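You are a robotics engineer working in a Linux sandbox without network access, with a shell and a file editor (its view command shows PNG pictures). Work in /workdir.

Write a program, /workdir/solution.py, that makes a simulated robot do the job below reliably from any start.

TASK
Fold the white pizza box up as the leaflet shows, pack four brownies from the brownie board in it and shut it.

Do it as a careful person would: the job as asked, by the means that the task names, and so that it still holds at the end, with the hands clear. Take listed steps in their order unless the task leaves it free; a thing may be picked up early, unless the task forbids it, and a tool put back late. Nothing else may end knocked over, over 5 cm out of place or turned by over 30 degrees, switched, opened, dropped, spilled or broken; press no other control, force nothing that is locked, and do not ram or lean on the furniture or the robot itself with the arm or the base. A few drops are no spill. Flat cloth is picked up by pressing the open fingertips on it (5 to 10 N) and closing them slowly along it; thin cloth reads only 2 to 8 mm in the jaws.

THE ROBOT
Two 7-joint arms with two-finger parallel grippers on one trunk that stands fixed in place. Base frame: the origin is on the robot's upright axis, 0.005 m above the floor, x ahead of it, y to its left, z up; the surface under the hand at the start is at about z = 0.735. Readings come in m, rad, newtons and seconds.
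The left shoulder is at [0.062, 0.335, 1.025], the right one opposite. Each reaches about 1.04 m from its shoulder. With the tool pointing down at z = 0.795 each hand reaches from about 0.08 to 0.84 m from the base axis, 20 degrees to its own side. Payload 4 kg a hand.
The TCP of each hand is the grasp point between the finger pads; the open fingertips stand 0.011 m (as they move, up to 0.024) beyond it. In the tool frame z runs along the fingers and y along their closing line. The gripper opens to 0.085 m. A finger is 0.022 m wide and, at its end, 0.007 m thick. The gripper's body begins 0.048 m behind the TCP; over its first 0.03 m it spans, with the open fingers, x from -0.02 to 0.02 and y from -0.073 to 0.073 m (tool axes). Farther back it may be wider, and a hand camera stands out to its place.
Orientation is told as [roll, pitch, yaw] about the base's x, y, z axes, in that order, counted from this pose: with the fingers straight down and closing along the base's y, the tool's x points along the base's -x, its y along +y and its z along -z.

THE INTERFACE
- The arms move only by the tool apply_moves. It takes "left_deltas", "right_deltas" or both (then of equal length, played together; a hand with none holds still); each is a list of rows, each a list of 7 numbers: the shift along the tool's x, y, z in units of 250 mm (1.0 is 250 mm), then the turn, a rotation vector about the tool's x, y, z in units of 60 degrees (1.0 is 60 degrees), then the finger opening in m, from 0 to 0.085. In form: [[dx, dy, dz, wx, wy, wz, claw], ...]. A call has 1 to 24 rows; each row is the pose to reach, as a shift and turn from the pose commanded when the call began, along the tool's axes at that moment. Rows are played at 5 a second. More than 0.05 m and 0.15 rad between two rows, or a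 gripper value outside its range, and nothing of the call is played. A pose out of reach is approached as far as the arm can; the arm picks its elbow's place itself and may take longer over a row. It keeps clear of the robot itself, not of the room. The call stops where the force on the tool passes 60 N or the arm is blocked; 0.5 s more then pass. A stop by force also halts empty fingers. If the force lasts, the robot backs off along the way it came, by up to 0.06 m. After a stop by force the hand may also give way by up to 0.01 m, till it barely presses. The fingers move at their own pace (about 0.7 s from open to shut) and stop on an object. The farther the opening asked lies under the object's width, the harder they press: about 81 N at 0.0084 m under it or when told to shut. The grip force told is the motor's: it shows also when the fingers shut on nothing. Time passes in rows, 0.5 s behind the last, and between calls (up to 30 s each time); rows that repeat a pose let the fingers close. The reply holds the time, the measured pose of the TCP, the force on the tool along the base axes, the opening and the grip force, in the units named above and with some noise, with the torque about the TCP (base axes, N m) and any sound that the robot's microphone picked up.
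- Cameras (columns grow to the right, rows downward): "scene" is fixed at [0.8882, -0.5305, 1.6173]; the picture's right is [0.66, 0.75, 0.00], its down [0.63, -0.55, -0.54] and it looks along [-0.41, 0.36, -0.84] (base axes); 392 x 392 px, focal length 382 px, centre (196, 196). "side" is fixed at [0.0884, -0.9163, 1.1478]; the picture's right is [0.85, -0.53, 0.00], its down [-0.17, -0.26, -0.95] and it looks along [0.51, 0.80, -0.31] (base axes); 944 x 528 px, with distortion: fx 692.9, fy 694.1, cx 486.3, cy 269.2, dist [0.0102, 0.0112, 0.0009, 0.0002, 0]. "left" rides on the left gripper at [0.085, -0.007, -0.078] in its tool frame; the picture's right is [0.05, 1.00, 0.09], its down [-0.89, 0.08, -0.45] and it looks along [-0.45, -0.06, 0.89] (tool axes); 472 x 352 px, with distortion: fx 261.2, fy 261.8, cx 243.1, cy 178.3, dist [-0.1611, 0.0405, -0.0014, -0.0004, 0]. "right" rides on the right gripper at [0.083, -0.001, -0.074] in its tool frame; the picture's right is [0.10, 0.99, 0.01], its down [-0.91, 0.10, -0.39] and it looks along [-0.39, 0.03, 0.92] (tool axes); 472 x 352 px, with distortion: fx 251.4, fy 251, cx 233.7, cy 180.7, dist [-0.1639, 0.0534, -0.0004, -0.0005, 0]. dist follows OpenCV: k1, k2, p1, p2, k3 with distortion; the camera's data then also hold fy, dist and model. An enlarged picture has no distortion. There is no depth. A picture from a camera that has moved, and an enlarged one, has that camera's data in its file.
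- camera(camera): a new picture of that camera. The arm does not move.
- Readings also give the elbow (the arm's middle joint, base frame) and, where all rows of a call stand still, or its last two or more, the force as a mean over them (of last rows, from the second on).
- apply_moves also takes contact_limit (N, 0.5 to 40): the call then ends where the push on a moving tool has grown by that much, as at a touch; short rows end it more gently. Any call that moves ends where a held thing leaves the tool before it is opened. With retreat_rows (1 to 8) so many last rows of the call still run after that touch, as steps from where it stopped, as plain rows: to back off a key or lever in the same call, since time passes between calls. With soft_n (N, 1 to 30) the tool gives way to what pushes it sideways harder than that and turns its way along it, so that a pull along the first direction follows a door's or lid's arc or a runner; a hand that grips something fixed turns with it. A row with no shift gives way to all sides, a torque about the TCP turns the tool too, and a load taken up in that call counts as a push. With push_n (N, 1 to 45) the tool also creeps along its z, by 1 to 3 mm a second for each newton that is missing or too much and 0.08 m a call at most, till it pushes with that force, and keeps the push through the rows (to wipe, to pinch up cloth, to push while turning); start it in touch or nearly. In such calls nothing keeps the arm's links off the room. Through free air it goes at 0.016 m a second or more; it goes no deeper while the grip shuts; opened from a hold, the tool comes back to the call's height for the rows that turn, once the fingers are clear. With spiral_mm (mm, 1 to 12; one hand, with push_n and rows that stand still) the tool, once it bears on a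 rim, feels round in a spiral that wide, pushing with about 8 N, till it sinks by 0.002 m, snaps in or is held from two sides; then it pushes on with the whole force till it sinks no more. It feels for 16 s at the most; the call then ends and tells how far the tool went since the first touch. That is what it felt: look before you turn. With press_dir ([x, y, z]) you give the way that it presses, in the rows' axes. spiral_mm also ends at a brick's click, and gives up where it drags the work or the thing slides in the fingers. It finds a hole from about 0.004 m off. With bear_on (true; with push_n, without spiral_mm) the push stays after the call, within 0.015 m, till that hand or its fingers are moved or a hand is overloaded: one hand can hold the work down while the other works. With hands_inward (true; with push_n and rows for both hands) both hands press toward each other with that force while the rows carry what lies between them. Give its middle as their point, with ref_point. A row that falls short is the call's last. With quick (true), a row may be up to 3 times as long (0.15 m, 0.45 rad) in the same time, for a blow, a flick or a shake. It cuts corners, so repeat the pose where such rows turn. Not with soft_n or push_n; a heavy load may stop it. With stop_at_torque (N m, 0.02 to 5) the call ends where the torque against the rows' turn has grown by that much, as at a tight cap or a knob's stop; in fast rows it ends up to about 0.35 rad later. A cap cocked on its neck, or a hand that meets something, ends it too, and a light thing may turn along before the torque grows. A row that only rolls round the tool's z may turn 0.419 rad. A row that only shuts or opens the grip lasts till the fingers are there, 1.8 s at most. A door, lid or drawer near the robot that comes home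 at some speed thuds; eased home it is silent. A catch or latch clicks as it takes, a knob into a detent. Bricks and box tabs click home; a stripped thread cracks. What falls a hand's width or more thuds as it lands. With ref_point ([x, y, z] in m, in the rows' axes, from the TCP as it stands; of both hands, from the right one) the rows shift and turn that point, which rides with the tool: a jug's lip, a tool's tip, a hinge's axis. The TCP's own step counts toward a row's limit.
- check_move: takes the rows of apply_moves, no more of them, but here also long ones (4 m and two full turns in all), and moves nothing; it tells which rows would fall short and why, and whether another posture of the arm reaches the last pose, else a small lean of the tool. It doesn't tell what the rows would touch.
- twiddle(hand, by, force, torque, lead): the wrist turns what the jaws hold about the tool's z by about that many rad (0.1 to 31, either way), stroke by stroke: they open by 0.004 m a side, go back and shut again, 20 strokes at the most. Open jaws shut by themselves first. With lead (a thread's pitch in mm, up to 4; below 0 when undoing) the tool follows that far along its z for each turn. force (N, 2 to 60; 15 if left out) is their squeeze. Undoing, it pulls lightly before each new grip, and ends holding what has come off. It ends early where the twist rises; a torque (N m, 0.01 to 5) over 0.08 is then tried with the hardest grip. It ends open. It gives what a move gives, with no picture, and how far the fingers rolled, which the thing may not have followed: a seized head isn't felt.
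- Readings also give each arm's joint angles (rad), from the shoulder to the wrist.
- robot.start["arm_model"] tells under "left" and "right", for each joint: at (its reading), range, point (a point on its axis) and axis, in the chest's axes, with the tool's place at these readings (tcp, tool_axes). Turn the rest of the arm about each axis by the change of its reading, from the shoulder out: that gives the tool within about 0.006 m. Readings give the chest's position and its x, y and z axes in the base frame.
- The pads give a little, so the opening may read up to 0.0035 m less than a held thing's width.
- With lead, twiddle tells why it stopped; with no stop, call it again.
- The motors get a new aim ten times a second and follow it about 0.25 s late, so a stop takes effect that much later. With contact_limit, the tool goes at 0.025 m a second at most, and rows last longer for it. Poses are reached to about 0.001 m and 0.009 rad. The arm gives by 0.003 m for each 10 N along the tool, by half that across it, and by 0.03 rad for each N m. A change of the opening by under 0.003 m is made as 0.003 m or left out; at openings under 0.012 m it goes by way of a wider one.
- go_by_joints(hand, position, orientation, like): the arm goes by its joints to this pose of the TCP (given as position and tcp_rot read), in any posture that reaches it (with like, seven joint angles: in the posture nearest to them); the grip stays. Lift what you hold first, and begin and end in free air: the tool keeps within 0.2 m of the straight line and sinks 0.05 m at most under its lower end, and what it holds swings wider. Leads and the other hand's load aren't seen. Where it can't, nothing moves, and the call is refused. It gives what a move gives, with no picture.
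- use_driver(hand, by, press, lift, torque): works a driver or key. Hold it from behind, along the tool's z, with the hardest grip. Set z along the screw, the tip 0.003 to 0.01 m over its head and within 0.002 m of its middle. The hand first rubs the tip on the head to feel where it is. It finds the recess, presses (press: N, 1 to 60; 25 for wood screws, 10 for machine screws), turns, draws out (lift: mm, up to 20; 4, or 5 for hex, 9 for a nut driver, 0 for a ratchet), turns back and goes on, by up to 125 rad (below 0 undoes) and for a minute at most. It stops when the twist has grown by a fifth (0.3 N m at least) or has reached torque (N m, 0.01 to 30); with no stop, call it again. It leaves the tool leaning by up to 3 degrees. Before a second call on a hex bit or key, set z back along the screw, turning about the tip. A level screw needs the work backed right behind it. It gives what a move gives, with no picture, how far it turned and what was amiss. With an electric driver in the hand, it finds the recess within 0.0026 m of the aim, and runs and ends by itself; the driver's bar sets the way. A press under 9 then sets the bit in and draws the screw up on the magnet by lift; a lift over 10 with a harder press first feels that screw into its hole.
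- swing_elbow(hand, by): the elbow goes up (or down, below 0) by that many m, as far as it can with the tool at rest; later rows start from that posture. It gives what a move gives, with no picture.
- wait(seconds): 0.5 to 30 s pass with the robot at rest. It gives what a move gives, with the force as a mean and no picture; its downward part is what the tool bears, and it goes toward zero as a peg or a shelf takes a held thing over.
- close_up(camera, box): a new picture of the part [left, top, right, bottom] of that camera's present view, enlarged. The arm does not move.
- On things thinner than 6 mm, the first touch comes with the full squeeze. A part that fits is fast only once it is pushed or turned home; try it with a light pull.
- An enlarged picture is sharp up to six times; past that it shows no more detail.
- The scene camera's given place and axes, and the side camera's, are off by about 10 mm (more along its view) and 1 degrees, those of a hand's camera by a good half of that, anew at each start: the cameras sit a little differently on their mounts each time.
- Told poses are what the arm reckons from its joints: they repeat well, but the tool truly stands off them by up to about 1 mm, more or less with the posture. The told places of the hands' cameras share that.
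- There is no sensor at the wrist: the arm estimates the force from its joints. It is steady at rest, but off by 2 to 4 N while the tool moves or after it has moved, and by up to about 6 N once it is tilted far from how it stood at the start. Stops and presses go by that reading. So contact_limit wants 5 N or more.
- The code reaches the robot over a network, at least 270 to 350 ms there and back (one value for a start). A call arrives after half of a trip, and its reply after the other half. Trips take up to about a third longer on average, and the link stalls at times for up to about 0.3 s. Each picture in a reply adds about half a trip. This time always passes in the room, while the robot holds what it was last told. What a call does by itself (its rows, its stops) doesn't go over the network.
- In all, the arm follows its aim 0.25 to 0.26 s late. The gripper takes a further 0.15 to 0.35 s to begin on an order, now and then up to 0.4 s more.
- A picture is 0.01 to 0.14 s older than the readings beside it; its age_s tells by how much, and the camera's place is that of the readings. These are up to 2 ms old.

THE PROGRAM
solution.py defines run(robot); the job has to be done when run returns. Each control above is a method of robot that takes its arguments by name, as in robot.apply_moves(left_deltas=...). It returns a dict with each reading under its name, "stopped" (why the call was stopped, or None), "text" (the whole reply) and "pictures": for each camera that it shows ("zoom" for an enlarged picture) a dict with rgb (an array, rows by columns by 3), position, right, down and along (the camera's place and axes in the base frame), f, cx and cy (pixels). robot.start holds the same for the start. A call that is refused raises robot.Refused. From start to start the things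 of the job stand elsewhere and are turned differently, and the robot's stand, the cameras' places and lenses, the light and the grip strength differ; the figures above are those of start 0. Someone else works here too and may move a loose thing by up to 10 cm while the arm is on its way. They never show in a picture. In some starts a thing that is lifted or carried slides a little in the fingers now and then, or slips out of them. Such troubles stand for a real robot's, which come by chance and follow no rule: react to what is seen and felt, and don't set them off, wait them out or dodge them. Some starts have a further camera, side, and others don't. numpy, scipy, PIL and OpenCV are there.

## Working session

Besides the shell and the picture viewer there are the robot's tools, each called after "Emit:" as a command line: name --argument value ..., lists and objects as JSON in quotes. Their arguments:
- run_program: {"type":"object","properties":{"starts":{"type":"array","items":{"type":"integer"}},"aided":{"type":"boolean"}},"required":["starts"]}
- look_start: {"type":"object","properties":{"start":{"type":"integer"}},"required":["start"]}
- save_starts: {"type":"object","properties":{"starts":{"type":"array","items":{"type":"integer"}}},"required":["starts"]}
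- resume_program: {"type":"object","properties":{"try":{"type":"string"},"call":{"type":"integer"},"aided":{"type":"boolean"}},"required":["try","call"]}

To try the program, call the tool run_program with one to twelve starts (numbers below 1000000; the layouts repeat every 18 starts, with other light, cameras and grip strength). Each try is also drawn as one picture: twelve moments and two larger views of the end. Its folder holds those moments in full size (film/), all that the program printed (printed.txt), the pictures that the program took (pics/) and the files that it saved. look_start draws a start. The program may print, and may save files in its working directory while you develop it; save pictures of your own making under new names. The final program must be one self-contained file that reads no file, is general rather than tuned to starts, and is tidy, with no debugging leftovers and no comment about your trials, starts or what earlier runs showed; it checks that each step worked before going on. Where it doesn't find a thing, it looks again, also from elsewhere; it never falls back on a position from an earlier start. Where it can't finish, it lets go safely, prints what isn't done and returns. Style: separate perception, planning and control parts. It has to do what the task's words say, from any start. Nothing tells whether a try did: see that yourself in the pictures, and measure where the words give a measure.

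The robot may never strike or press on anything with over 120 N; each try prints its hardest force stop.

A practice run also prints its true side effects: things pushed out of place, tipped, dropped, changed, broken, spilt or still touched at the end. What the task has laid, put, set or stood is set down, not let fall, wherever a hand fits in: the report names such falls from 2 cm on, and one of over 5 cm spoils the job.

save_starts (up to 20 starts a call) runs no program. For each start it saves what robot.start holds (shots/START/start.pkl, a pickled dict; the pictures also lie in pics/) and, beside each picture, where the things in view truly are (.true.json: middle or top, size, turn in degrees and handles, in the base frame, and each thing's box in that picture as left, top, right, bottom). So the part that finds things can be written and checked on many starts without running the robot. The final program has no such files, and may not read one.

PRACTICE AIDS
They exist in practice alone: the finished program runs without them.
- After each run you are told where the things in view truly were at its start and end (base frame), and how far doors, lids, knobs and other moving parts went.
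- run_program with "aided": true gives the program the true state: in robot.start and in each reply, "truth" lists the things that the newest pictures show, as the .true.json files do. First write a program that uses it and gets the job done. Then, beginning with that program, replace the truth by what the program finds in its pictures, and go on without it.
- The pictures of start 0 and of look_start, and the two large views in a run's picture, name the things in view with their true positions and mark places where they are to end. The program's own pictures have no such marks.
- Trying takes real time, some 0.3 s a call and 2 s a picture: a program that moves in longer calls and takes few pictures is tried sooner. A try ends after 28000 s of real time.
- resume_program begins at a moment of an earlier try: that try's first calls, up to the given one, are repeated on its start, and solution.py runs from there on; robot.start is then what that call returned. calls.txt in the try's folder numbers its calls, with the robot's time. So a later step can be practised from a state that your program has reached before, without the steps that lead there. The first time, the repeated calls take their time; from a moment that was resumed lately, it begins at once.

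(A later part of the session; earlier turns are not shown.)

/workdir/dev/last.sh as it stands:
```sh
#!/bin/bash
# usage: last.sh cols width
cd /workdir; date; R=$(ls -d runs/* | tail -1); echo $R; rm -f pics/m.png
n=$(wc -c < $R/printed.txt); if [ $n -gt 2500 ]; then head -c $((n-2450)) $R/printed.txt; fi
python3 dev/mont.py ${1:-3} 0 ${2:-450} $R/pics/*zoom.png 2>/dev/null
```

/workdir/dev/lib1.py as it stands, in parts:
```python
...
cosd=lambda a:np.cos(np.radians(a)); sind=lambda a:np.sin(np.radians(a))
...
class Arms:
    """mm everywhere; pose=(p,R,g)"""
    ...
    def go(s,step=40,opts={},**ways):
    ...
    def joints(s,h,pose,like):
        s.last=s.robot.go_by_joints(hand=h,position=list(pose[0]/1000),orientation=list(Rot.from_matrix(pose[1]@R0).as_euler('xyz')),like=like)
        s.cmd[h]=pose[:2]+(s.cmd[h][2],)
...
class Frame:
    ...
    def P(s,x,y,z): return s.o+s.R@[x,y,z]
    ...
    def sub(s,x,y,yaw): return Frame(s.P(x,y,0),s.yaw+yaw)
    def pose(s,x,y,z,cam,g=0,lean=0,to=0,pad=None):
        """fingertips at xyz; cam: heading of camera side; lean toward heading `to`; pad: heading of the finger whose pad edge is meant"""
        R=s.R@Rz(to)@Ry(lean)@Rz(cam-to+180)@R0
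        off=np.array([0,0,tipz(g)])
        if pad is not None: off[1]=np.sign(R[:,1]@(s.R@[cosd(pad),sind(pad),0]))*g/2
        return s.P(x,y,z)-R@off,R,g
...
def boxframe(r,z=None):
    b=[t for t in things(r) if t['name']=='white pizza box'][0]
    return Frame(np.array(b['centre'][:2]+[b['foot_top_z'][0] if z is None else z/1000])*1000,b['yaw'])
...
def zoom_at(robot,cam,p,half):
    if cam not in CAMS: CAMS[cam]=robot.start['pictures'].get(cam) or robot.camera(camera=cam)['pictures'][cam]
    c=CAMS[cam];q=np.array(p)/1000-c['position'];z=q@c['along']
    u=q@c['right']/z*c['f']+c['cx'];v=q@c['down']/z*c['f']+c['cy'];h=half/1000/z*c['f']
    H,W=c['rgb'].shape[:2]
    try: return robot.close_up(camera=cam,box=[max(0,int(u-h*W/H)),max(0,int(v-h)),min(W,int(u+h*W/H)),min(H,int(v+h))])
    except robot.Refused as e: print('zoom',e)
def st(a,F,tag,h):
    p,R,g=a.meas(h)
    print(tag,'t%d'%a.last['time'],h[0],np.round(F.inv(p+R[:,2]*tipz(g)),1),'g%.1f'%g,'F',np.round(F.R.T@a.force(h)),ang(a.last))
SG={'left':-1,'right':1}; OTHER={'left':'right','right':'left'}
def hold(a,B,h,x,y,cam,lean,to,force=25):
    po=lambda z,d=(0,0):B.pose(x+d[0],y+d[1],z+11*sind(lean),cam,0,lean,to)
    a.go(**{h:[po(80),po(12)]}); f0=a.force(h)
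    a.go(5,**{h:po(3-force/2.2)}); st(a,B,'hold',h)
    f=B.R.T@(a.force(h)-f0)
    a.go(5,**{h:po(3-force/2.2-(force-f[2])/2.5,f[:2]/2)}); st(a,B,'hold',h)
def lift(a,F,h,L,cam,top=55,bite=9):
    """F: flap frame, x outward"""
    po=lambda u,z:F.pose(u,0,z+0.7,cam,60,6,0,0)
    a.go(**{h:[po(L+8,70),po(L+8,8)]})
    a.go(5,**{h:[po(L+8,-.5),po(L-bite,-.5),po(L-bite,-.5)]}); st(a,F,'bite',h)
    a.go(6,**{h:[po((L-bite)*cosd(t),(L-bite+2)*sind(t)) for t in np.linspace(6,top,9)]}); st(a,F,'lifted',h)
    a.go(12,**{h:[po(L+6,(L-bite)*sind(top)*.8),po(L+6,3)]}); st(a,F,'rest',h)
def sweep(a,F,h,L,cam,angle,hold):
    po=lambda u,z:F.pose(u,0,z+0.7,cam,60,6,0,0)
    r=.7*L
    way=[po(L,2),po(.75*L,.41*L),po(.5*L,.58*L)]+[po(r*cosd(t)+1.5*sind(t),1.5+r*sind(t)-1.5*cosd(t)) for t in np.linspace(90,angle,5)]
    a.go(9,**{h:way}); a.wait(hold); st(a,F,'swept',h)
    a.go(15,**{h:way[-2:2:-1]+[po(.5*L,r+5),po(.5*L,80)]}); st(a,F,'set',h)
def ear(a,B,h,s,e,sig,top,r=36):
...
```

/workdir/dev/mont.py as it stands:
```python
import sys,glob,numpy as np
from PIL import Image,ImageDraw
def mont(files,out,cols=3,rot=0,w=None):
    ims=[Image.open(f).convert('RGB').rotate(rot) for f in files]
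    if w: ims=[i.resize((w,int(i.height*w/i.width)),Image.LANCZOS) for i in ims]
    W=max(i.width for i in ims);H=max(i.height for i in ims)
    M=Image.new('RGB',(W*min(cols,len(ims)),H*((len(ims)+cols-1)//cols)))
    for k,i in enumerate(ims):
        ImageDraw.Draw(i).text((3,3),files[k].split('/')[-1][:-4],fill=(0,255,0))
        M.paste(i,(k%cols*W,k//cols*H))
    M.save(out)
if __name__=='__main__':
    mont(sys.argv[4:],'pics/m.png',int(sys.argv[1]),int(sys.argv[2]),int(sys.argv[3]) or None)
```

Emit:
resume_program --try "015_start10" --call 62 --aided true

```text
start 10: the program ran to its end; ended at 221 s after 28 calls; force stops 0; side effects: treat box is still touched; picture: runs/018_start10/film.png
truly, at the start (base frame, m): white pizza box middle [0.558, 0.07, 0.732], turned -117.0 degrees; brownie middle [0.51, -0.238, 0.757], turned -116.0 degrees; white pizza box inside top [0.56, 0.069, 0.733], turned -117.0 degrees; brownie middle [0.589, -0.336, 0.757], turned 118.0 degrees; brownie middle [0.426, -0.309, 0.757], turned 129.0 degrees; brownie middle [0.483, -0.401, 0.757], turned 131.0 degrees; brownie board middle [0.508, -0.313, 0.737], turned 34.0 degrees; white pizza box right front ear middle [0.42, 0.019, 0.732], turned to -0.0 degrees (shut 90.0, open 0.0); white pizza box inner wall middle [0.427, 0.136, 0.732], turned to 0.0 degrees (shut 90.0, open 0.0); white pizza box wall top middle [0.449, 0.125, 0.732], turned to -0.0 degrees (shut 90.0, open 0.0); white pizza box front wall middle [0.471, 0.114, 0.732], turned to -0.0 degrees (shut 90.0, open 0.0); white pizza box right side middle [0.51, -0.027, 0.732], turned to 0.0 degrees (shut 90.0, open 0.0); white pizza box right back ear middle [0.597, -0.071, 0.732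], turned to 0.0 degrees (shut 90.0, open 0.0); white pizza box left front ear middle [0.518, 0.211, 0.732], turned to -0.0 degrees (shut 90.0, open 0.0); white pizza box right lid wing middle [0.687, -0.106, 0.732], turned to 0.0 degrees (shut 90.0, open 0.0); white pizza box back wall middle [0.646, 0.025, 0.732], turned to -0.0 degrees (shut 90.0, open 0.0)
truly, at the end (base frame, m): white pizza box middle [0.487, 0.176, 0.732], turned -99.0 degrees; brownie middle [0.51, -0.238, 0.757], turned -116.0 degrees; white pizza box inside top [0.488, 0.175, 0.733], turned -99.0 degrees; brownie middle [0.589, -0.336, 0.757], turned 118.0 degrees; brownie middle [0.426, -0.309, 0.757], turned 129.0 degrees; brownie middle [0.483, -0.401, 0.757], turned 131.0 degrees; white pizza box left back ear middle [0.569, 0.233, 0.759], turned to 91.5 degrees (shut 90.0, open 0.0); white pizza box left side middle [0.501, 0.267, 0.753], turned to 73.4 degrees (shut 90.0, open 0.0); white pizza box inner wall middle [0.391, 0.19, 0.796], turned to 1.4 degrees (shut 90.0, open 0.0); white pizza box back wall middle [0.584, 0.161, 0.732], turned to -0.0 degrees (shut 90.0, open 0.0); white pizza box wall top middle [0.388, 0.191, 0.771], turned to 39.1 degrees (shut 90.0, open 0.0); white pizza box left front ear middle [0.426, 0.253, 0.76], turned to 92.1 degrees (shut 90.0, open 0.0); white pizza box front wall middle [0.399, 0.189, 0.75], turned to 56.7 degrees (shut 90.0, open 0.0); white pizza box right back ear middle [0.548, 0.094, 0.76], turned to 91.1 degrees (shut 90.0, open 0.0); white pizza box right front ear middle [0.404, 0.119, 0.761], turned to 90.0 degrees (shut 90.0, open 0.0); white pizza box right side middle [0.472, 0.083, 0.752], turned to 69.3 degrees (shut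 90.0, open 0.0)
truly, parts that move: white pizza box right front ear turns from 90 (shut) to 0 (open) degrees: -0 at the start, -0 to 131.6 on the way, 90 at the end; white pizza box inner wall turns from 90 (shut) to 0 (open) degrees: 0 at the start, -0.9 to 14.1 on the way, 1.4 at the end; white pizza box wall top turns from 90 (shut) to 0 (open) degrees: -0 at the start, -0.4 to 69.7 on the way, 39.1 at the end; white pizza box front wall turns from 90 (shut) to 0 (open) degrees: -0 at the start, -0 to 102 on the way, 56.7 at the end; white pizza box right side turns from 90 (shut) to 0 (open) degrees: 0 at the start, 0 to 72 on the way, 69.3 at the end; white pizza box right back ear turns from 90 (shut) to 0 (open) degrees: 0 at the start, 0 to 91.2 on the way, 91.1 at the end; white pizza box left front ear turns from 90 (shut) to 0 (open) degrees: -0 at the start, -0 to 131.6 on the way, 92.1 at the end; white pizza box right lid wing turns from 90 (shut) to 0 (open) degrees: 0 at the start, 0 to 0 on the way, 0 at the end
hold t171 l [-30.6  34.    6.6] g0.0 F [-5. -6. 30.]  box 483 178 y-99 t0 LBE=91 LFE=92 LS=65 RBE=91 RFE=89 RS=62
hold t173 l [-30.6  34.    6.7] g0.0 F [-0.  2. 26.]  box 484 178 y-99 t0
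bite t177 r [59.3  1.5  1.7] g60.4 F [ 9.  0. -2.]  box 484 178 y-99 t0
lift t180 r [26.8  1.8 66.7] g60.4 F [5. 2. 2.]  box 484 178 y-99 t0 FW=28 IW=14 WT=25
up t183 r [-29.6   1.2  85. ] g60.0 F [5. 1. 3.]  box 484 178 y-99 t0 FW=62 IW=12 WT=42
rest t187 r [ 55.4   1.6 103.1] g59.7 F [ 2.  0. -2.]  box 484 178 y-99 t0 FW=30 IW=1 WT=20
up2 t192 r [21.2  1.3 71.8] g25.6 F [ 2.  1. -1.]  box 484 178 y-99 t0 FW=75 IW=4 WT=29
60 t194 r [-8.8  0.8 60.8] g26.0 F [ 2. -0.  3.]  box 484 178 y-99 t0 FW=98 LFE=114 RFE=115 WT=33
90 t197 r [-13.9  -0.1  51.3] g26.0 F [-1.  1. 10.]  box 484 178 y-99 t0 FW=102 IW=9 LFE=131 LS=66 RFE=131 RS=66 WT=46
down t200 r [-13.7  -2.1  31. ] g29.3 F [-1.  1. 12.]  box 484 178 y-99 t0 FW=99 IW=6 LS=70 RS=70 WT=55
close t202 r [-12.3  -2.2  31.1] g29.3 F [-2.  0. 12.]  box 484 178 y-99 t0 FW=96 LFE=128 RFE=128 WT=58
close t203 r [-11.5  -2.1  31.1] g29.3 F [-2. -0. 11.]  box 484 178 y-99 t0 FW=95 LFE=126 RFE=126
NOTE 205.2  ['stopped in row 3 (right hand): the held thing left the tool; the commanded pose is now the measured one'] []
OFF right 12.80557241661539 1.1622356214136325 ['time: 205.2', "right joints allow a turn about the tool's z of: [0.698, -6.283]", 'stopped in row 3 (right hand): the held thing left the tool; the commanded pose is now the measured one']
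close t205 r [-11.3  -2.   32.3] g29.3 F [-1.  1.  0.]  box 484 178 y-99 t0 LFE=123 RFE=123
NOTE 207.2  ['stopped in row 4 (right hand): the held thing left the tool; the commanded pose is now the measured one'] []
OFF right 12.304941597948135 1.000705660749362 ['time: 207.2', "right joints allow a turn about the tool's z of: [0.698, -6.283]", 'stopped in row 4 (right hand): the held thing left the tool; the commanded pose is now the measured one']
close t207 r [-7.7 -2.3 32.5] g29.3 F [ 0. -0.  1.]  box 484 178 y-99 t0 FW=90 LFE=118 RFE=119 WT=62
close t209 r [-6.6 -2.4 31.7] g29.3 F [-2.  3. 15.]  box 484 178 y-99 t0 FW=88 WT=66
open t217 r [-6.3 -2.6 31.4] g29.3 F [ 0.  1. 15.]  box 484 178 y-99 t0 IW=4 LFE=116 LS=73 RS=72 WT=69
clear t219 r [ -3.3  -0.4 110. ] g29.3 F [ 0. -1. -2.]  box 487 176 y-99 t0 FW=56 IW=1 LFE=92 RFE=90 RS=69 WT=39
```

```bash
cd /workdir && dev/last.sh 3 470
```

```text
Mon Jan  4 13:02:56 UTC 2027
runs/018_start10
```

View /workdir/pics/m.png

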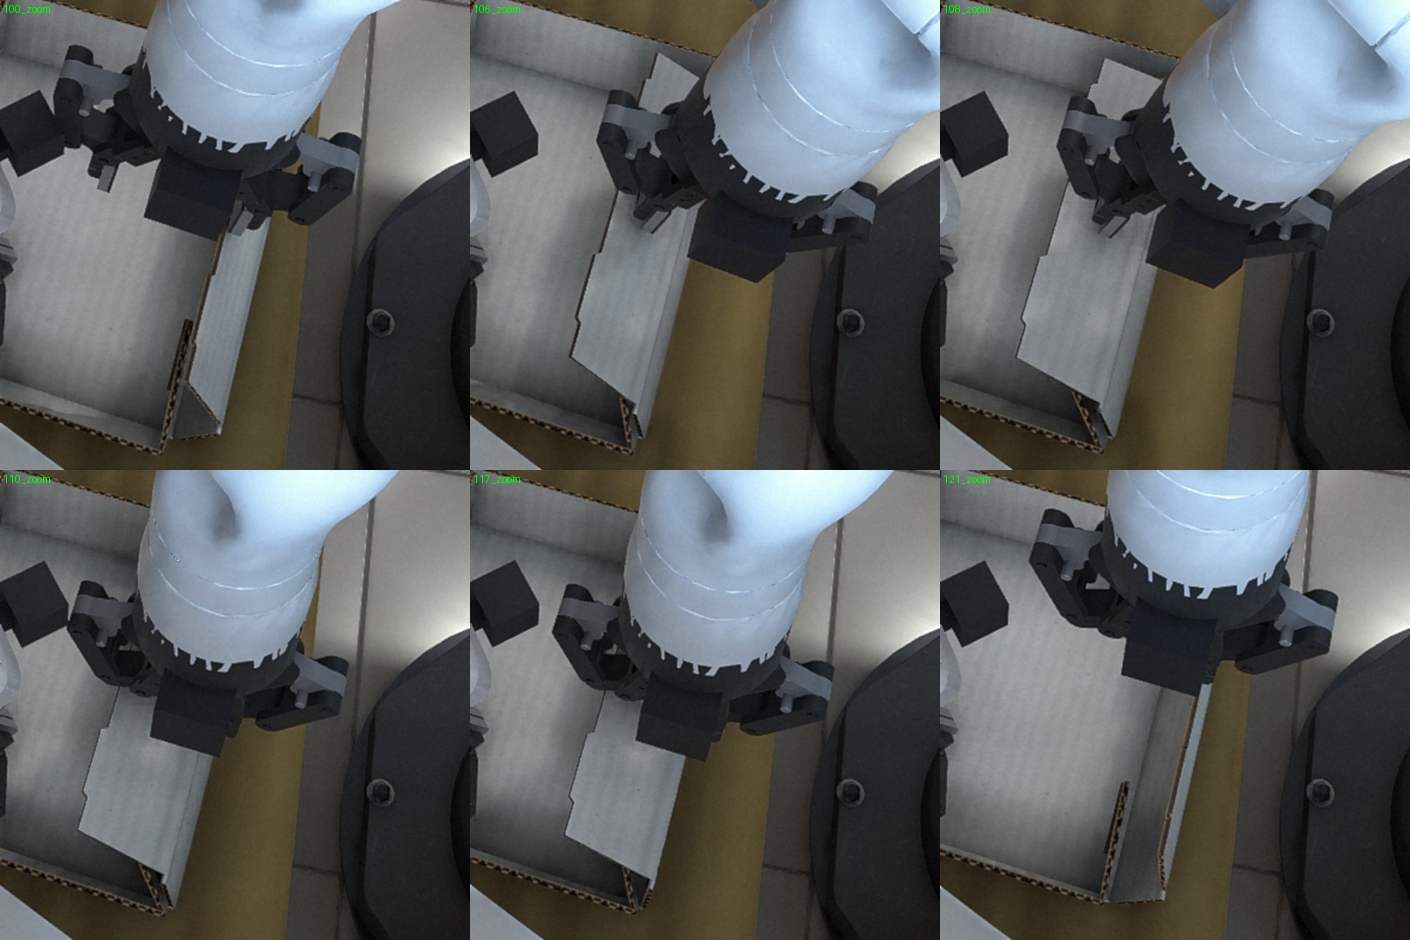

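```bash
cd /workdir && cat >> dev/lib1.py <<'E'
def chain(al,be,s):
    ps=al+be
    return 43*cosd(al)+s*cosd(ps)+1.5*sind(ps), 1.5+43*sind(al)+s*sind(ps)-1.5*cosd(ps)
def front1(a,B,h,cam,pic=lambda:None):
    F=B.sub(0,-76.5,-90); c=cam+90; L=90.5; bite=9
    po=lambda u,z:F.pose(u,0,z+0.7,c,60,6,0,0)
    a.go(**{h:[po(L+8,90),po(L+8,8)]})
    a.go(5,**{h:[po(L+8,-.5),po(L-bite,-.5),po(L-bite,-.5)]}); st(a,F,'bite',h)
    def e(al,be,b): u,z=chain(al,be,47.5); return po(u-b,z-2)
    a.go(8,**{h:[e(3,4,8.5),e(7,9,8),e(12,17,7),e(18,28,6),e(25,42,5)]}); st(a,F,'lift',h)
    a.go(8,**{h:[e(32,56,4),e(39,70,3)]}); st(a,F,'lift',h)
    a.go(8,**{h:[e(45,85,2)]}); st(a,F,'up',h)
    pic()
    a.go(15,**{h:[e(39,70,0),e(25,42,0),po(90,60),po(90,70)]}); st(a,F,'rest',h)
def front2(a,B,h,cam,pic=lambda:None):
    F=B.sub(0,-76.5,-90); c=cam+90
    pc=lambda u,z,ln=0:F.pose(u,0,z,c,0,ln,0)
    a.go(**{h:[pc(95,90),pc(95,90),pc(95,90),pc(95,48)]})
    for p in [(46,58),(14,60),(-1,54),(-14,45),(-30,35),(-34,24),(-25,17,-6),(-18,15,-8),(-13,15,-8),(-8,15,-8)]:
        a.go(7,**{h:[pc(*p)]}); st(a,F,'roll',h)
        if p[0] in (-14,-34,-8): pic()
    a.go(10,**{h:[pc(-25,15,-8),pc(-25,100)]}); st(a,F,'clear',h)
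    pic()
E
cat dev/lib1.py > solution.py; cat >> solution.py <<'E'
def run(robot):
    a=Arms(robot); B=boxframe(robot.start)
    a.go(right=B.pose(100,-150,200,0,60))
    hold(a,B,'left',-35,40,45,25,135,28)
    pic=lambda:zoom_at(robot,'scene',B.P(0,-70,40),120)
    front1(a,B,'right',0,pic)
    front2(a,B,'right',0,pic)
E
```

```text
(no output)
```

Emit:
resume_program --try "015_start10" --call 62 --aided true

```text
start 10: the program ran to its end; ended at 210 s after 28 calls; force stops 0; side effects: treat box is still touched; treat box left back ear is still touched; picture: runs/019_start10/film.png
truly, at the start (base frame, m): white pizza box middle [0.558, 0.07, 0.732], turned -117.0 degrees; brownie middle [0.51, -0.238, 0.757], turned -116.0 degrees; white pizza box inside top [0.56, 0.069, 0.733], turned -117.0 degrees; brownie middle [0.589, -0.336, 0.757], turned 118.0 degrees; brownie middle [0.426, -0.309, 0.757], turned 129.0 degrees; brownie middle [0.483, -0.401, 0.757], turned 131.0 degrees; brownie board middle [0.508, -0.313, 0.737], turned 34.0 degrees; white pizza box right front ear middle [0.42, 0.019, 0.732], turned to -0.0 degrees (shut 90.0, open 0.0); white pizza box inner wall middle [0.427, 0.136, 0.732], turned to 0.0 degrees (shut 90.0, open 0.0); white pizza box wall top middle [0.449, 0.125, 0.732], turned to -0.0 degrees (shut 90.0, open 0.0); white pizza box front wall middle [0.471, 0.114, 0.732], turned to -0.0 degrees (shut 90.0, open 0.0); white pizza box right side middle [0.51, -0.027, 0.732], turned to 0.0 degrees (shut 90.0, open 0.0); white pizza box right back ear middle [0.597, -0.071, 0.732], turned to 0.0 degrees (shut 90.0, open 0.0); white pizza box left front ear middle [0.518, 0.211, 0.732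], turned to -0.0 degrees (shut 90.0, open 0.0); white pizza box right lid wing middle [0.687, -0.106, 0.732], turned to 0.0 degrees (shut 90.0, open 0.0); white pizza box back wall middle [0.646, 0.025, 0.732], turned to -0.0 degrees (shut 90.0, open 0.0)
truly, at the end (base frame, m): white pizza box middle [0.499, 0.198, 0.732], turned -96.0 degrees; brownie middle [0.51, -0.238, 0.757], turned -116.0 degrees; white pizza box inside top [0.5, 0.197, 0.733], turned -96.0 degrees; brownie middle [0.589, -0.336, 0.757], turned 118.0 degrees; brownie middle [0.426, -0.309, 0.757], turned 129.0 degrees; brownie middle [0.483, -0.401, 0.757], turned 131.0 degrees; white pizza box left back ear middle [0.578, 0.251, 0.752], turned to 91.5 degrees (shut 90.0, open 0.0); white pizza box back wall middle [0.596, 0.187, 0.732], turned to 0.2 degrees (shut 90.0, open 0.0); white pizza box left side middle [0.508, 0.283, 0.753], turned to 92.1 degrees (shut 90.0, open 0.0); white pizza box inner wall middle [0.38, 0.211, 0.776], turned to 0.3 degrees (shut 90.0, open 0.0); white pizza box right back ear middle [0.563, 0.116, 0.762], turned to 91.2 degrees (shut 90.0, open 0.0); white pizza box right front ear middle [0.418, 0.134, 0.763], turned to 90.0 degrees (shut 90.0, open 0.0); white pizza box wall top middle [0.383, 0.211, 0.751], turned to 60.6 degrees (shut 90.0, open 0.0); white pizza box left front ear middle [0.435, 0.264, 0.752], turned to 94.9 degrees (shut 90.0, open 0.0); white pizza box front wall middle [0.403, 0.208, 0.74], turned to 22.0 degrees (shut 90.0, open 0.0); white pizza box right side middle [0.488, 0.102, 0.751], turned to 62.9 degrees (shut 90.0, open 0.0)
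truly, parts that move: white pizza box right front ear turns from 90 (shut) to 0 (open) degrees: -0 at the start, -0 to 117.1 on the way, 90 at the end; white pizza box inner wall turns from 90 (shut) to 0 (open) degrees: 0 at the start, 0 to 14.1 on the way, 0.3 at the end; white pizza box wall top turns from 90 (shut) to 0 (open) degrees: -0 at the start, -0 to 109.4 on the way, 60.6 at the end; white pizza box front wall turns from 90 (shut) to 0 (open) degrees: -0 at the start, -0.3 to 44.6 on the way, 22 at the end; white pizza box right side turns from 90 (shut) to 0 (open) degrees: 0 at the start, 0 to 62.9 on the way, 62.9 at the end; white pizza box right back ear turns from 90 (shut) to 0 (open) degrees: 0 at the start, 0 to 91.2 on the way, 91.2 at the end; white pizza box left front ear turns from 90 (shut) to 0 (open) degrees: -0 at the start, -0 to 94.9 on the way, 94.9 at the end; white pizza box right lid wing turns from 90 (shut) to 0 (open) degrees: 0 at the start, 0 to 0 on the way, 0 at the end
hold t169 l [-35.8  41.6   4.8] g0.0 F [-2. -3. 23.]  box 488 196 y-97 t1 LBE=83 LFE=92 LS=92 RBE=91 RFE=89 RS=62
hold t170 l [-35.9  41.7   4.4] g0.0 F [-2. -4. 29.]  box 489 196 y-97 t1
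bite t175 r [56.3  1.6  2.3] g60.4 F [ 5.  1. -1.]  box 489 196 y-97 t0
lift t178 r [29.1  0.9 65.1] g60.4 F [6. 1. 0.]  box 490 196 y-97 t0 FW=33 IW=10 WT=12
lift t180 r [-10.4  -0.5  76.5] g60.0 F [ 3. -1.  1.]  box 491 196 y-97 t0 FW=38 IW=14 WT=52
up t182 r [-27.9  -0.5  72.1] g60.0 F [ 2. -2.  0.]  box 491 196 y-97 t0 FW=40 IW=12 WT=72
rest t186 r [61.1  1.3 72.8] g59.7 F [ 0.  0. -1.]  box 491 196 y-97 t0 FW=19 IW=1 WT=37
roll t192 r [46.5  0.5 58.5] g0.0 F [ 2. -1.  1.]  box 491 196 y-97 t0 IW=5 WT=59
roll t194 r [14.5  1.2 59.7] g0.0 F [ 2. -1. -0.]  box 491 196 y-97 t0 FW=31 IW=9 WT=83
roll t195 r [-0.1  0.7 54.4] g0.0 F [ 3. -1.  2.]  box 491 196 y-97 t0 FW=39 RFE=92 WT=96
roll t197 r [-10.5   0.6  47.4] g0.0 F [6. 2. 5.]  box 491 196 y-97 t0 FW=41 RFE=112 WT=109
roll t199 r [-17.4  -1.4  47. ] g0.0 F [20.  8. 20.]  box 496 197 y-96 t0 LBE=87
roll t200 r [-20.5  -2.7  47.2] g0.0 F [23. 14. 36.]  box 499 198 y-96 t0 FW=43 IW=12 LBE=90 LFE=94 RFE=115 WT=105
roll t202 r [-21.2  -2.7  47.3] g0.0 F [14. 12. 44.]  box 499 198 y-96 t0
roll t203 r [-21.4  -2.9  47.4] g0.0 F [ 4.  9. 45.]  box 499 198 y-96 t0 RFE=117
roll t204 r [-21.1  -2.8  47.3] g0.0 F [-0.  9. 44.]  box 499 198 y-96 t0
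roll t205 r [-20.4  -2.8  47.2] g0.0 F [-6.  7. 42.]  box 499 198 y-96 t0
clear t209 r [-24.6   1.   99.8] g0.0 F [ 1.  1. -2.]  box 499 198 y-96 t0 FW=22 IW=0 RFE=90 WT=60
```

```bash
cd /workdir && dev/last.sh 3 470
```

```text
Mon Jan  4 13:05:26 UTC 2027
runs/019_start10
```

View /workdir/pics/m.png

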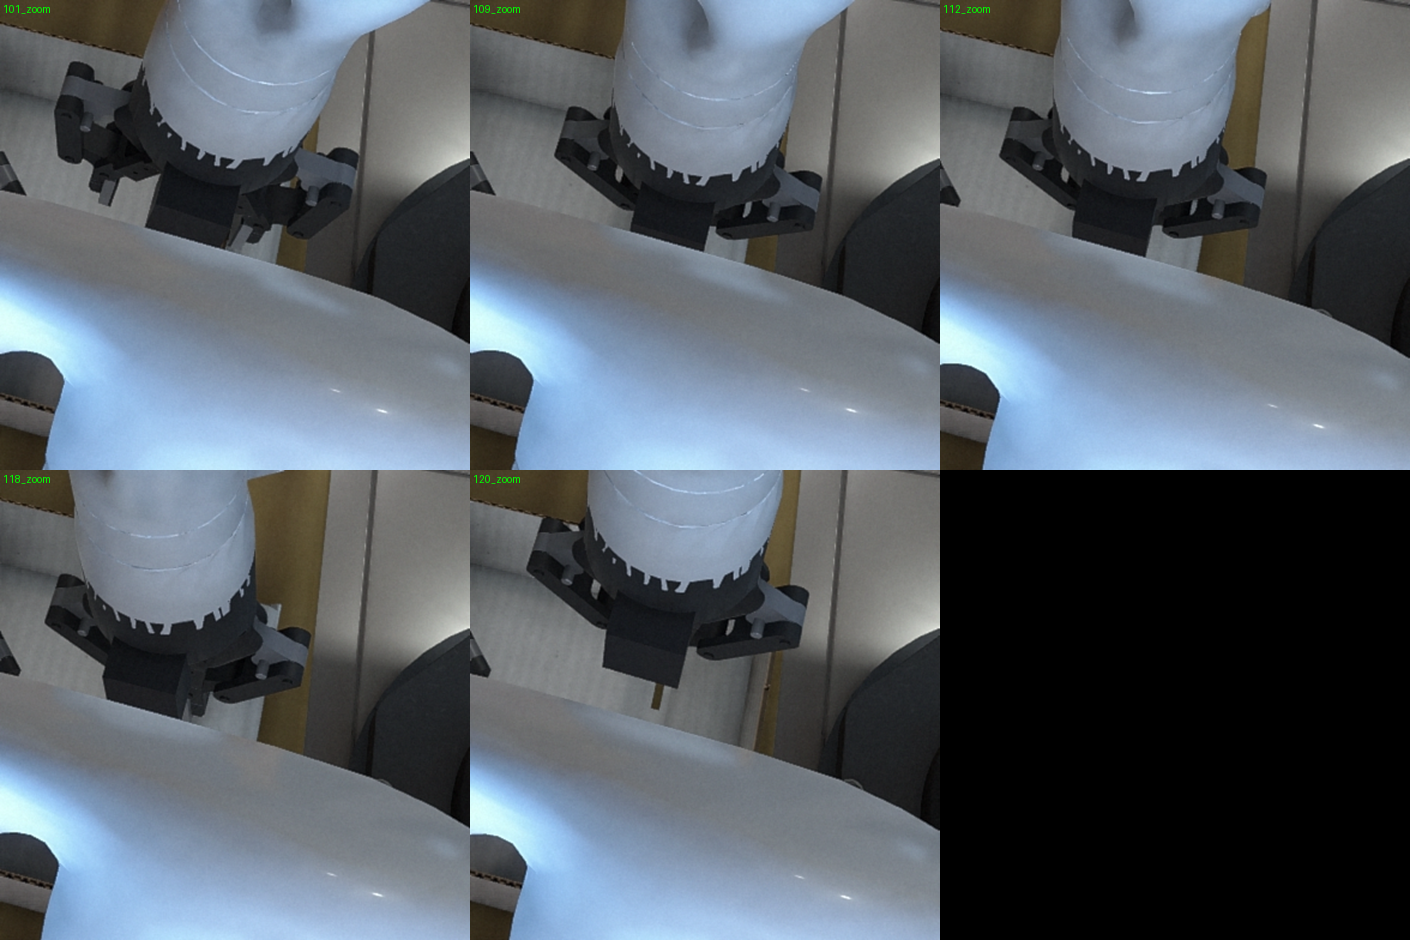

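```bash
cd /workdir && for r in 009 010 011; do echo == $r; cut -c1-170 runs/${r}_start2/printed.txt | tail -42; done
```

```text
== 009
B touch [-141.1    0.5    0.5] F [-2.1  1.6  1.6] 0.0604  box [0.478, 0.199, 0.736] y-92 t0
x [-128.5    1.4    0.2] F [-12.4   2.7   1.3] 0.0612  box [0.478, 0.199, 0.736] y-92 t0
a8 [-127.6    1.4    6.6] F [-12.7   3.2  -0.7] 0.0612  box [0.478, 0.199, 0.736] y-92 t0 LS=8
a14 [-127.2    1.3   10. ] F [-12.7   3.7  -2.2] 0.0612  box [0.478, 0.199, 0.736] y-92 t0 LS=13
a20 [-125.9    1.2   14.2] F [-12.1   3.4  -0.2] 0.0612  box [0.478, 0.199, 0.736] y-92 t0 LS=19
a26 [-124.4    1.4   17.8] F [-12.9   2.1   0.7] 0.0612  box [0.478, 0.199, 0.736] y-92 t0 LS=24
a32 [-122.2    1.3   21.6] F [-11.9   0.5   2.3] 0.0612  box [0.478, 0.199, 0.736] y-92 t0 LS=29
a40 [-119.4    1.3   25.6] F [-11.6   1.    4.4] 0.0612  box [0.478, 0.199, 0.736] y-92 t0 LS=36
a50 [-114.6    1.3   31.1] F [-9.8  0.3  5.8] 0.0612  box [0.478, 0.199, 0.736] y-92 t0 LS=46
a60 [-109.8    1.3   35.1] F [-12.    0.1   7.7] 0.0612  box [0.478, 0.199, 0.736] y-92 t0 LS=54
off [-150.4    0.5   30.1] F [0.2 2.1 0.7] 0.0604  box [0.478, 0.199, 0.736] y-92 t0 LS=24
wait [-150.4    0.4   30. ] F [-0.1  2.   0.5] 0.0604  box [0.478, 0.2, 0.736] y-92 t0 LS=24
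a75 [-112.9    0.7   30.9] F [-19.6  -2.   14.6] 0.0  box [0.478, 0.2, 0.736] y-92 t0 LS=49
off [-135.3    0.7   19.4] F [-1.1  0.8  1. ] 0.0  box [0.479, 0.2, 0.736] y-92 t0 LS=24
a90 [-96.5   1.4  37.5] F [-14.7  -8.3  28.4] 0.0  box [0.479, 0.2, 0.736] y-92 t0 LS=75
off [-134.8    1.4   19.6] F [-1.2  0.5  2.9] 0.0  box [0.479, 0.2, 0.736] y-92 t0 LS=31
a105 [-86.    0.5  23.7] F [-6.  -0.7 -0.8] 0.0  box [0.479, 0.2, 0.736] y-92 t0 LS=105
off [-135.7    1.2   19.3] F [ 0.9  1.5 -0.6] 0.0  box [0.479, 0.2, 0.736] y-92 t0 LS=52
a120 [-77.9  -0.   24.7] F [-5.4  0.6  0.8] 0.0  box [0.479, 0.201, 0.736] y-92 t0 LS=117
off [-135.5    0.6   19.3] F [-1.   1.5  1.1] 0.0  box [0.479, 0.201, 0.736] y-92 t0 LS=58
a135 [-67.7   0.8  24.8] F [-5.2  0.9  0.6] 0.0  box [0.479, 0.201, 0.736] y-92 t0 LS=131
off [-134.8    0.7   19.1] F [-1.1  1.5 -0.6] 0.0  box [0.479, 0.201, 0.736] y-92 t0 LS=67
wait [-135.4    1.    19.5] F [-1.4  2.  -0.3] 0.0  box [0.479, 0.201, 0.736] y-92 t0 LS=66
== 010
in [-70.2   0.5  25.2] F [-4.7  0.3  0. ]  box [0.479, 0.201, 0.736] y-92 t0 LS=125
hold [-69.8   0.8  25.3] F [-4.3  1.3 -0.4]  box [0.48, 0.201, 0.736] y-92 t0 LS=126
off [-115.3    0.6   19.8] F [-1.1  1.1  1.2]  box [0.48, 0.201, 0.736] y-92 t0 LS=72
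in [-70.1   0.7  25.3] F [-2.9  0.7  0.9]  box [0.48, 0.201, 0.736] y-92 t0 LS=126
off [-114.9   -0.1   20.1] F [-0.8  1.2  0.2]  box [0.48, 0.201, 0.736] y-92 t0 LS=73
in [-70.1   0.1  25.6] F [-3.4  0.1  0.8]  box [0.48, 0.201, 0.736] y-92 t0 LS=126
off [-115.9    0.6   20.2] F [-1.6  1.   2. ]  box [0.48, 0.201, 0.736] y-92 t0 LS=73
in [-69.7   0.4  25.4] F [-5.3  1.5  1.4]  box [0.48, 0.201, 0.736] y-92 t0 LS=126
off [-115.3    0.1   20.1] F [-1.6  1.2 -0.3]  box [0.48, 0.201, 0.736] y-92 t0 LS=73
in [-64.7   0.3  20.9] F [-9.4 -0.2  8.1]  box [0.48, 0.201, 0.736] y-92 t0 LBE=-4 LFE=-4 LS=137
off [-115.3   -0.4   19.7] F [-1.   1.3  2.5]  box [0.48, 0.201, 0.736] y-92 t0 LS=76
in [-61.9   0.2  18.9] F [-9.6 -3.4 19.4]  box [0.48, 0.202, 0.736] y-92 t0 LBE=-15 LFE=-15 LS=143
off [-115.7    0.3   20. ] F [-1.3  0.3  0.7]  box [0.48, 0.202, 0.736] y-92 t0 LBE=-6 LFE=-6 LS=79
in [-61.    0.5  17. ] F [-10.1  -2.9  20.9]  box [0.48, 0.202, 0.736] y-92 t0 LBE=-25 LFE=-25 LS=146
off [-115.6    0.    19.7] F [0.2 0.3 0.7]  box [0.48, 0.202, 0.736] y-92 t0 LBE=-11 LFE=-11 LS=82
in [-60.2   1.   15.6] F [-6.5 -5.2 24.5]  box [0.48, 0.202, 0.736] y-92 t0 LBE=-33 LFE=-33 LS=148
off [-116.     0.4   20.2] F [-1.7  0.5  0.2]  box [0.48, 0.202, 0.736] y-92 t0 LBE=-20 LFE=-20 LS=84
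in [-60.7   0.5  13.4] F [-7.8 -4.3 28.2]  box [0.48, 0.202, 0.736] y-92 t0 LBE=-49 LFE=-49 LS=153
off [-115.2    0.9   20.1] F [-2.2 -1.   1.1]  box [0.48, 0.202, 0.736] y-92 t0 LBE=-34 LFE=-34 LS=87
wait [-114.8    1.    20.2] F [-2.  -1.   1.1]  box [0.48, 0.202, 0.736] y-92 t0 LBE=-34 LFE=-34 LS=87
== 011
in [-3.6  0.9  1.6] [128.5]
hold3 [-4.   0.8  1.5] [128.8]
off [-0.   0.8  0.5] [73.7]
in [-2.7  0.6  1.2] [128.4]
hold6 [-2.9  0.8  1. ] [129.4]
off [-1.1  2.2 -0.7] [75.8]
in [-4.8  0.2  1.8] [128.6]
hold12 [-5.2  0.4  2.1] [129.2]
off [-2.7  0.9  0.2] [75.9]
in [-5.2  0.3  2.5] [129.4]
hold24 [-5.4  1.   2.2] [129.9]
off [-0.5  0.3  1.8] [76.5]
in [-4.8 -0.2  0. ] [129.4]
hold30 [-4.6  0.5  0.2] [130.1]
off [-2.2  2.  -0.3] [76.8]
in [-3.4  1.7  0.7] [129.5]
hold30 [-3.   2.   0.7] [129.6]
off [-0.9 -0.   0.5] [76.8]
wait [-1.   0.5  0. ] [76.6]
```

```bash
cd /workdir && cat >> dev/lib1.py <<'E'
def front1(a,B,h,cam,pic=lambda:None):
    F=B.sub(0,-76.5,-90); c=cam+90; L=90.5; bite=9
    po=lambda u,z:F.pose(u,0,z+0.7,c,50,7,0,0)
    a.go(**{h:[po(L+8,90),po(L+8,8)]})
    a.go(5,**{h:[po(L+8,-.5),po(L-bite,-.5),po(L-bite,-.5)]}); st(a,F,'bite',h)
    def e(al,be,b): u,z=chain(al,be,47.5); return po(u-b,z-2)
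    a.go(8,**{h:[e(3,4,8.5),e(7,9,8),e(13,17,7),e(22,23,6),e(35,30,5)]}); st(a,F,'lift',h)
    a.go(8,**{h:[e(48,40,4),e(60,53,3)]}); st(a,F,'lift',h)
    a.go(8,**{h:[e(66,68,2),e(70,82,1)]}); st(a,F,'up',h)
    pic()
    a.go(15,**{h:[e(60,53,0),e(40,40,0),po(80,70)]}); st(a,F,'rest',h)
def front2(a,B,h,cam,pic=lambda:None):
    F=B.sub(0,-76.5,-90); c=cam+90
    pc=lambda u,z,ln=0:F.pose(u,0,z,c,0,ln,0)
    a.go(**{h:[pc(85,90),pc(85,90),pc(85,90),pc(85,56)]})
    P=[]
    for al,be in [(35,42),(50,52),(62,70),(70,88),(75,105)]:
        u,z=chain(al,be,36); P.append((u+5,z))
    for i,p in enumerate(P+[(-28,35),(-33,24),(-25,17,-6),(-18,15,-8),(-13,15,-8),(-8,15,-8),(-4,15,-8)]):
        a.go(7,**{h:[pc(*p)]}); st(a,F,'roll',h)
        if i in (4,6,11): pic()
    a.go(10,**{h:[pc(-25,15,-8),pc(-25,100)]}); st(a,F,'clear',h)
    pic()
def sides(a,pic):
  for h in HANDS:
    B=boxframe(a.last)
    o=OTHER[h];s=SG[h];out=90-90*s
    a.go(**{h:B.pose(s*130,0,100,90,60),o:B.pose(-s*60,0,100,out,0,25,out+180)})
    hold(a,B,o,-s*40,0,out,25,out+180,32)
    F=B.sub(s*86.5,0,out)
    lift(a,F,h,43.5,90-out)
    sweep(a,F,h,43.5,90-out,155,6)
    B=boxframe(a.last); F=B.sub(s*86.5,0,out)
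    for e in (-1,1): ear(a,B,h,s,e,77,170)
    pc=lambda u,z:F.pose(u,0,z,90-out,0,0,0)
    a.go(**{h:[pc(30,85),pc(30,30)]}); a.go(8,**{h:[pc(7,30),pc(7,30),pc(25,30)]}); a.go(**{h:pc(30,90)}); st(a,F,'nudged',h)
    pic()
    a.go(**{o:B.pose(-s*40,0,100,out,0,25,out+180),h:B.pose(s*130,0,100,90,60)})
E
cat dev/lib1.py > solution.py; cat >> solution.py <<'E'
def run(robot):
    a=Arms(robot); B=boxframe(robot.start); G=Frame([440,190,B.o[2]],-90)
    a.joints('left',G.pose(-150,0,200,90,85),[0,.5,0,1.6,0,1,0])
    a.joints('right',G.pose(400,0,200,90,85),[0,.5,0,1.6,0,1,0])
    pic=lambda:zoom_at(robot,'scene',B.P(0,-50,40),130)
    sides(a,lambda:None)
    B=boxframe(a.last)
    a.go(right=B.pose(100,-150,150,180,60))
    hold(a,B,'left',0,45,90,25,90,30)
    front1(a,B,'right',180,pic)
    front2(a,B,'right',180,pic)
E
```

```text
(no output)
```

Emit:
run_program --starts '[2]' --aided true

```text
start 2: the program ran to its end; ended at 188 s after 77 calls; force stops 0; side effects: treat box is still touched; picture: runs/020_start2/film.png
truly, at the start (base frame, m): white pizza box middle [0.477, 0.198, 0.736], turned -92.0 degrees; brownie middle [0.445, -0.04, 0.761], turned -142.0 degrees; white pizza box inside top [0.479, 0.198, 0.737], turned -92.0 degrees; brownie middle [0.418, -0.147, 0.761], turned 60.0 degrees; brownie middle [0.503, -0.207, 0.761], turned -26.0 degrees; brownie middle [0.539, -0.077, 0.761], turned -102.0 degrees; brownie board middle [0.472, -0.126, 0.741], turned 67.0 degrees; white pizza box back wall middle [0.575, 0.194, 0.736], turned to -0.0 degrees (shut 90.0, open 0.0); white pizza box right side middle [0.473, 0.09, 0.736], turned to 0.0 degrees (shut 90.0, open 0.0); white pizza box right back ear middle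 [0.57, 0.086, 0.736], turned to 0.0 degrees (shut 90.0, open 0.0); box leaflet middle [0.759, -0.16, 0.867], turned -87.0 degrees; white pizza box front wall middle [0.379, 0.202, 0.736], turned to -0.0 degrees (shut 90.0, open 0.0); white pizza box left side middle [0.481, 0.306, 0.736], turned to 0.0 degrees (shut 90.0, open 0.0); white pizza box left back ear middle [0.579, 0.302, 0.736], turned to 0.0 degrees (shut 90.0, open 0.0); white pizza box lid middle [0.668, 0.191, 0.736], turned to 0.0 degrees (shut 90.0, open 0.0); white pizza box right front ear middle [0.372, 0.094, 0.736], turned to -0.0 degrees (shut 90.0, open 0.0)
truly, at the end (base frame, m): white pizza box middle [0.477, 0.198, 0.736], turned -92.0 degrees; brownie middle [0.445, -0.04, 0.761], turned -142.0 degrees; white pizza box inside top [0.479, 0.198, 0.737], turned -92.0 degrees; brownie middle [0.418, -0.147, 0.761], turned 60.0 degrees; brownie middle [0.503, -0.207, 0.761], turned -26.0 degrees; brownie middle [0.539, -0.077, 0.761], turned -102.0 degrees; white pizza box back wall middle [0.575, 0.194, 0.736], turned to 0.0 degrees (shut 90.0, open 0.0); white pizza box left back ear middle [0.551, 0.26, 0.76], turned to 92.5 degrees (shut 90.0, open 0.0); white pizza box right back ear middle [0.547, 0.13, 0.761], turned to 92.6 degrees (shut 90.0, open 0.0); white pizza box left front ear middle [0.408, 0.263, 0.761], turned to 92.9 degrees (shut 90.0, open 0.0); white pizza box right front ear middle [0.403, 0.138, 0.761], turned to 92.7 degrees (shut 90.0, open 0.0); white pizza box front wall middle [0.379, 0.201, 0.737], turned to 2.7 degrees (shut 90.0, open 0.0); white pizza box wall top middle [0.354, 0.202, 0.738], turned to -1.1 degrees (shut 90.0, open 0.0); white pizza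 box left side middle [0.48, 0.287, 0.758], turned to 83.1 degrees (shut 90.0, open 0.0); white pizza box right side middle [0.474, 0.108, 0.757], turned to 82.0 degrees (shut 90.0, open 0.0); white pizza box inner wall middle [0.33, 0.203, 0.739], turned to -0.7 degrees (shut 90.0, open 0.0)
truly, parts that move: white pizza box back wall turns from 90 (shut) to 0 (open) degrees: -0 at the start, -0 to -0 on the way, 0 at the end; white pizza box right side turns from 90 (shut) to 0 (open) degrees: 0 at the start, 0 to 139.4 on the way, 82 at the end; white pizza box right back ear turns from 90 (shut) to 0 (open) degrees: 0 at the start, -10.4 to 172 on the way, 92.6 at the end; white pizza box front wall turns from 90 (shut) to 0 (open) degrees: -0 at the start, -0 to 2.7 on the way, 2.7 at the end; white pizza box left side turns from 90 (shut) to 0 (open) degrees: 0 at the start, 0 to 141.3 on the way, 83.1 at the end; white pizza box left back ear turns from 90 (shut) to 0 (open) degrees: 0 at the start, -14.6 to 171.8 on the way, 92.5 at the end; white pizza box lid turns from 90 (shut) to 0 (open) degrees: 0 at the start, 0 to 0 on the way, -0 at the end; white pizza box right front ear turns from 90 (shut) to 0 (open) degrees: -0 at the start, -10.5 to 171.6 on the way, 92.7 at the end
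 t0 RS=19
swept t103 r [-53.7   2.1  24.5] g60.4 F [8. 1. 6.]  box 477 198 y-92 t0 RBE=-10 RFE=-10 RS=139
set t106 r [-8.  -0.3 84.4] g60.0 F [-1.  1. -2.]  box 477 198 y-92 t0 RBE=0 RFE=0 RS=81
ear90 t111 r [ 55.7 -85.5  21.3] g0.0 F [ 0. -2. -2.]  box 477 198 y-92 t0 RFE=89 RS=87
eartop t114 r [ 73.9 -39.6  19.7] g0.0 F [-3. -2. -2.]  box 477 198 y-92 t0 RFE=171 RS=70
set t117 r [ 69.5 -85.7  84.4] g0.0 F [ 0.  0. -3.]  box 477 198 y-92 t0 RFE=92
ear90 t122 r [55.5 85.2 21.7] g0.0 F [ 1.  2. -1.]  box 477 198 y-92 t0 RBE=91 RS=87
eartop t126 r [74.5 39.3 19.1] g0.0 F [-1.  0. -1.]  box 477 198 y-92 t0 RBE=172 RS=68
set t129 r [70.2 85.5 83.8] g0.0 F [-1.  1. -2.]  box 477 198 y-92 t0 RBE=92
nudged t135 r [29.5 -1.1 89.2] g0.0 F [-0. -1.  0.]  box 477 198 y-92 t0 RS=82
hold t145 l [ 0.3 45.5  7. ] g0.0 F [-5. -6. 25.]  box 477 198 y-92 t0
hold t147 l [ 0.3 45.4  6.8] g0.0 F [-3. -1. 27.]  box 477 198 y-92 t0
bite t152 r [64.1 -0.6  3.6] g50.8 F [10.  2.  2.]  box 477 198 y-92 t0
lift t155 r [27.1  0.3 71.3] g50.4 F [ 1.  0. -3.]  box 477 198 y-92 t0 FW=2
lift t157 r [-23.6   0.4  84.6] g50.4 F [1. 0. 0.]  box 477 198 y-92 t0
up t160 r [-52.2   0.1  67.5] g50.4 F [ 1. -1.  0.]  box 477 198 y-92 t0
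rest t163 r [54.9 -0.1 74.4] g50.4 F [-1.  0. -0.]  box 477 198 y-92 t0
roll t166 r [49.9 -0.2 61.2] g0.0 F [ 1. -0. -2.]  box 477 198 y-92 t0
roll t168 r [26.5 -0.4 70.1] g0.0 F [-0. -1. -1.]  box 477 198 y-92 t0
roll t170 r [ 1.8  0.5 67.4] g0.0 F [ 1. -1. -1.]  box 477 198 y-92 t0
roll t171 r [-13.2  -0.1  56.8] g0.0 F [0. 1. 0.]  box 477 198 y-92 t0
roll t172 r [-20.    0.2  44.8] g0.0 F [ 1. -0.  1.]  box 477 198 y-92 t0
roll t174 r [-27.8   0.1  35.8] g0.0 F [1. 2. 0.]  box 477 198 y-92 t0
roll t175 r [-33.8   0.3  24.8] g0.0 F [ 1.  1. -1.]  box 477 198 y-92 t0
roll t177 r [-25.1   0.3  18. ] g0.0 F [ 0. -0. -0.]  box 477 198 y-92 t0
roll t178 r [-18.2  -0.6  15.6] g0.0 F [-1.  1. -1.]  box 477 198 y-92 t0
roll t179 r [-13.6  -0.5  15.7] g0.0 F [-1.  0. -1.]  box 477 198 y-92 t0
roll t180 r [-7.6  0.1 15.8] g0.0 F [ 0. -0.  0.]  box 477 198 y-92 t0
roll t181 r [-3.5 -0.5 15.4] g0.0 F [-0.  0. -0.]  box 477 198 y-92 t0
OFF right 56.08554645529317 5.331329826642572 ['time: 187.2', 'right hand out of reach, approached as far as the arm can: row 7 (row 7: the arm would meet the other arm; short by 0.009 m and 0.017 rad)', "right joints allow a turn about the tool's z of: [4.014, 0.0]"]
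clear t187 r [-25.   -0.1  44.1] g0.0 F [ 0.  1. -2.]  box 477 198 y-92 t0
```

```bash
cd /workdir && dev/last.sh 3 470
```

```text
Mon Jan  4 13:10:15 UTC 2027
runs/020_start2
hold t23 r [40.1  0.7  7.2] g0.0 F [ 8. -5. 20.]  box 477 198 y-92 t0
hold t24 r [40.   0.8  7.3] g0.0 F [ 5. -3. 24.]  box 477 198 y-92 t0
bite t28 l [12.2  0.6  3.8] g61.2 F [14. -2.  1.]  box 477 198 y-92 t0
lifted t31 l [-3.2  0.4 36. ] g61.2 F [10.  0.  5.]  box 477 198 y-92 t0 LS=49
rest t33 l [19.4  0.7  7.3] g60.4 F [ 1. -2. -0.]  box 477 198 y-92 t0 LS=21
swept t43 l [-54.2  -0.2  24.3] g60.8 F [ 7.  0. 10.]  box 477 198 y-92 t0 LBE=-14 LFE=-14 LS=141
set t46 l [-8.5  0.4 84.9] g60.4 F [ 1. -1.  0.]  box 477 198 y-92 t0 LBE=0 LFE=0 LS=82
ear90 t51 l [-55.2 -85.   21.2] g0.0 F [-1. -0.  1.]  box 477 198 y-92 t0 LFE=90 LS=89
eartop t54 l [-74.1 -39.3  19.2] g0.0 F [ 1. -1.  1.]  box 477 198 y-92 t0 LFE=171 LS=70
set t58 l [-69.2 -85.4  84.2] g0.0 F [-0.  2.  0.]  box 478 198 y-92 t0 LFE=93
ear90 t63 l [-55.1  85.7  21.4] g0.0 F [-2.  1. -0.]  box 478 199 y-92 t0 LBE=91 LS=89
eartop t66 l [-74.3  39.8  19.4] g0.0 F [-2.  2.  1.]  box 478 199 y-92 t0 LBE=171 LS=69
set t69 l [-69.2  86.4  84. ] g0.0 F [0. 1. 0.]  box 478 199 y-92 t0 LBE=92
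nudged t75 l [30.4 -0.5 90.4] g0.0 F [ 3. -2.  0.]  box 478 199 y-92 t0 LS=83
hold t84 l [-39.1  -0.1   6.9] g0.0 F [-1. -5. 33.]  box 477 197 y-92 t0
hold t85 l [-39.2  -0.    6.9] g0.0 F [-0. -1. 30.]  box 477 197 y-92 t0
bite t89 r [11.7  0.1  3.6] g60.8 F [12. -2.  3.]  box 477 197 y-92 t0
lifted t91 r [-2.3  0.1 34.4] g60.8 F [12. -1.  3.]  box 477 198 y-92 t0 RS=46
rest t93 r [20.4 -0.1  7.6] g60.0 F [ 0. -1. -0.]  box 477 198 y-92 t0 RS=19
swept t103 r [-53.7   2.1  24.5] g60.4 F
```

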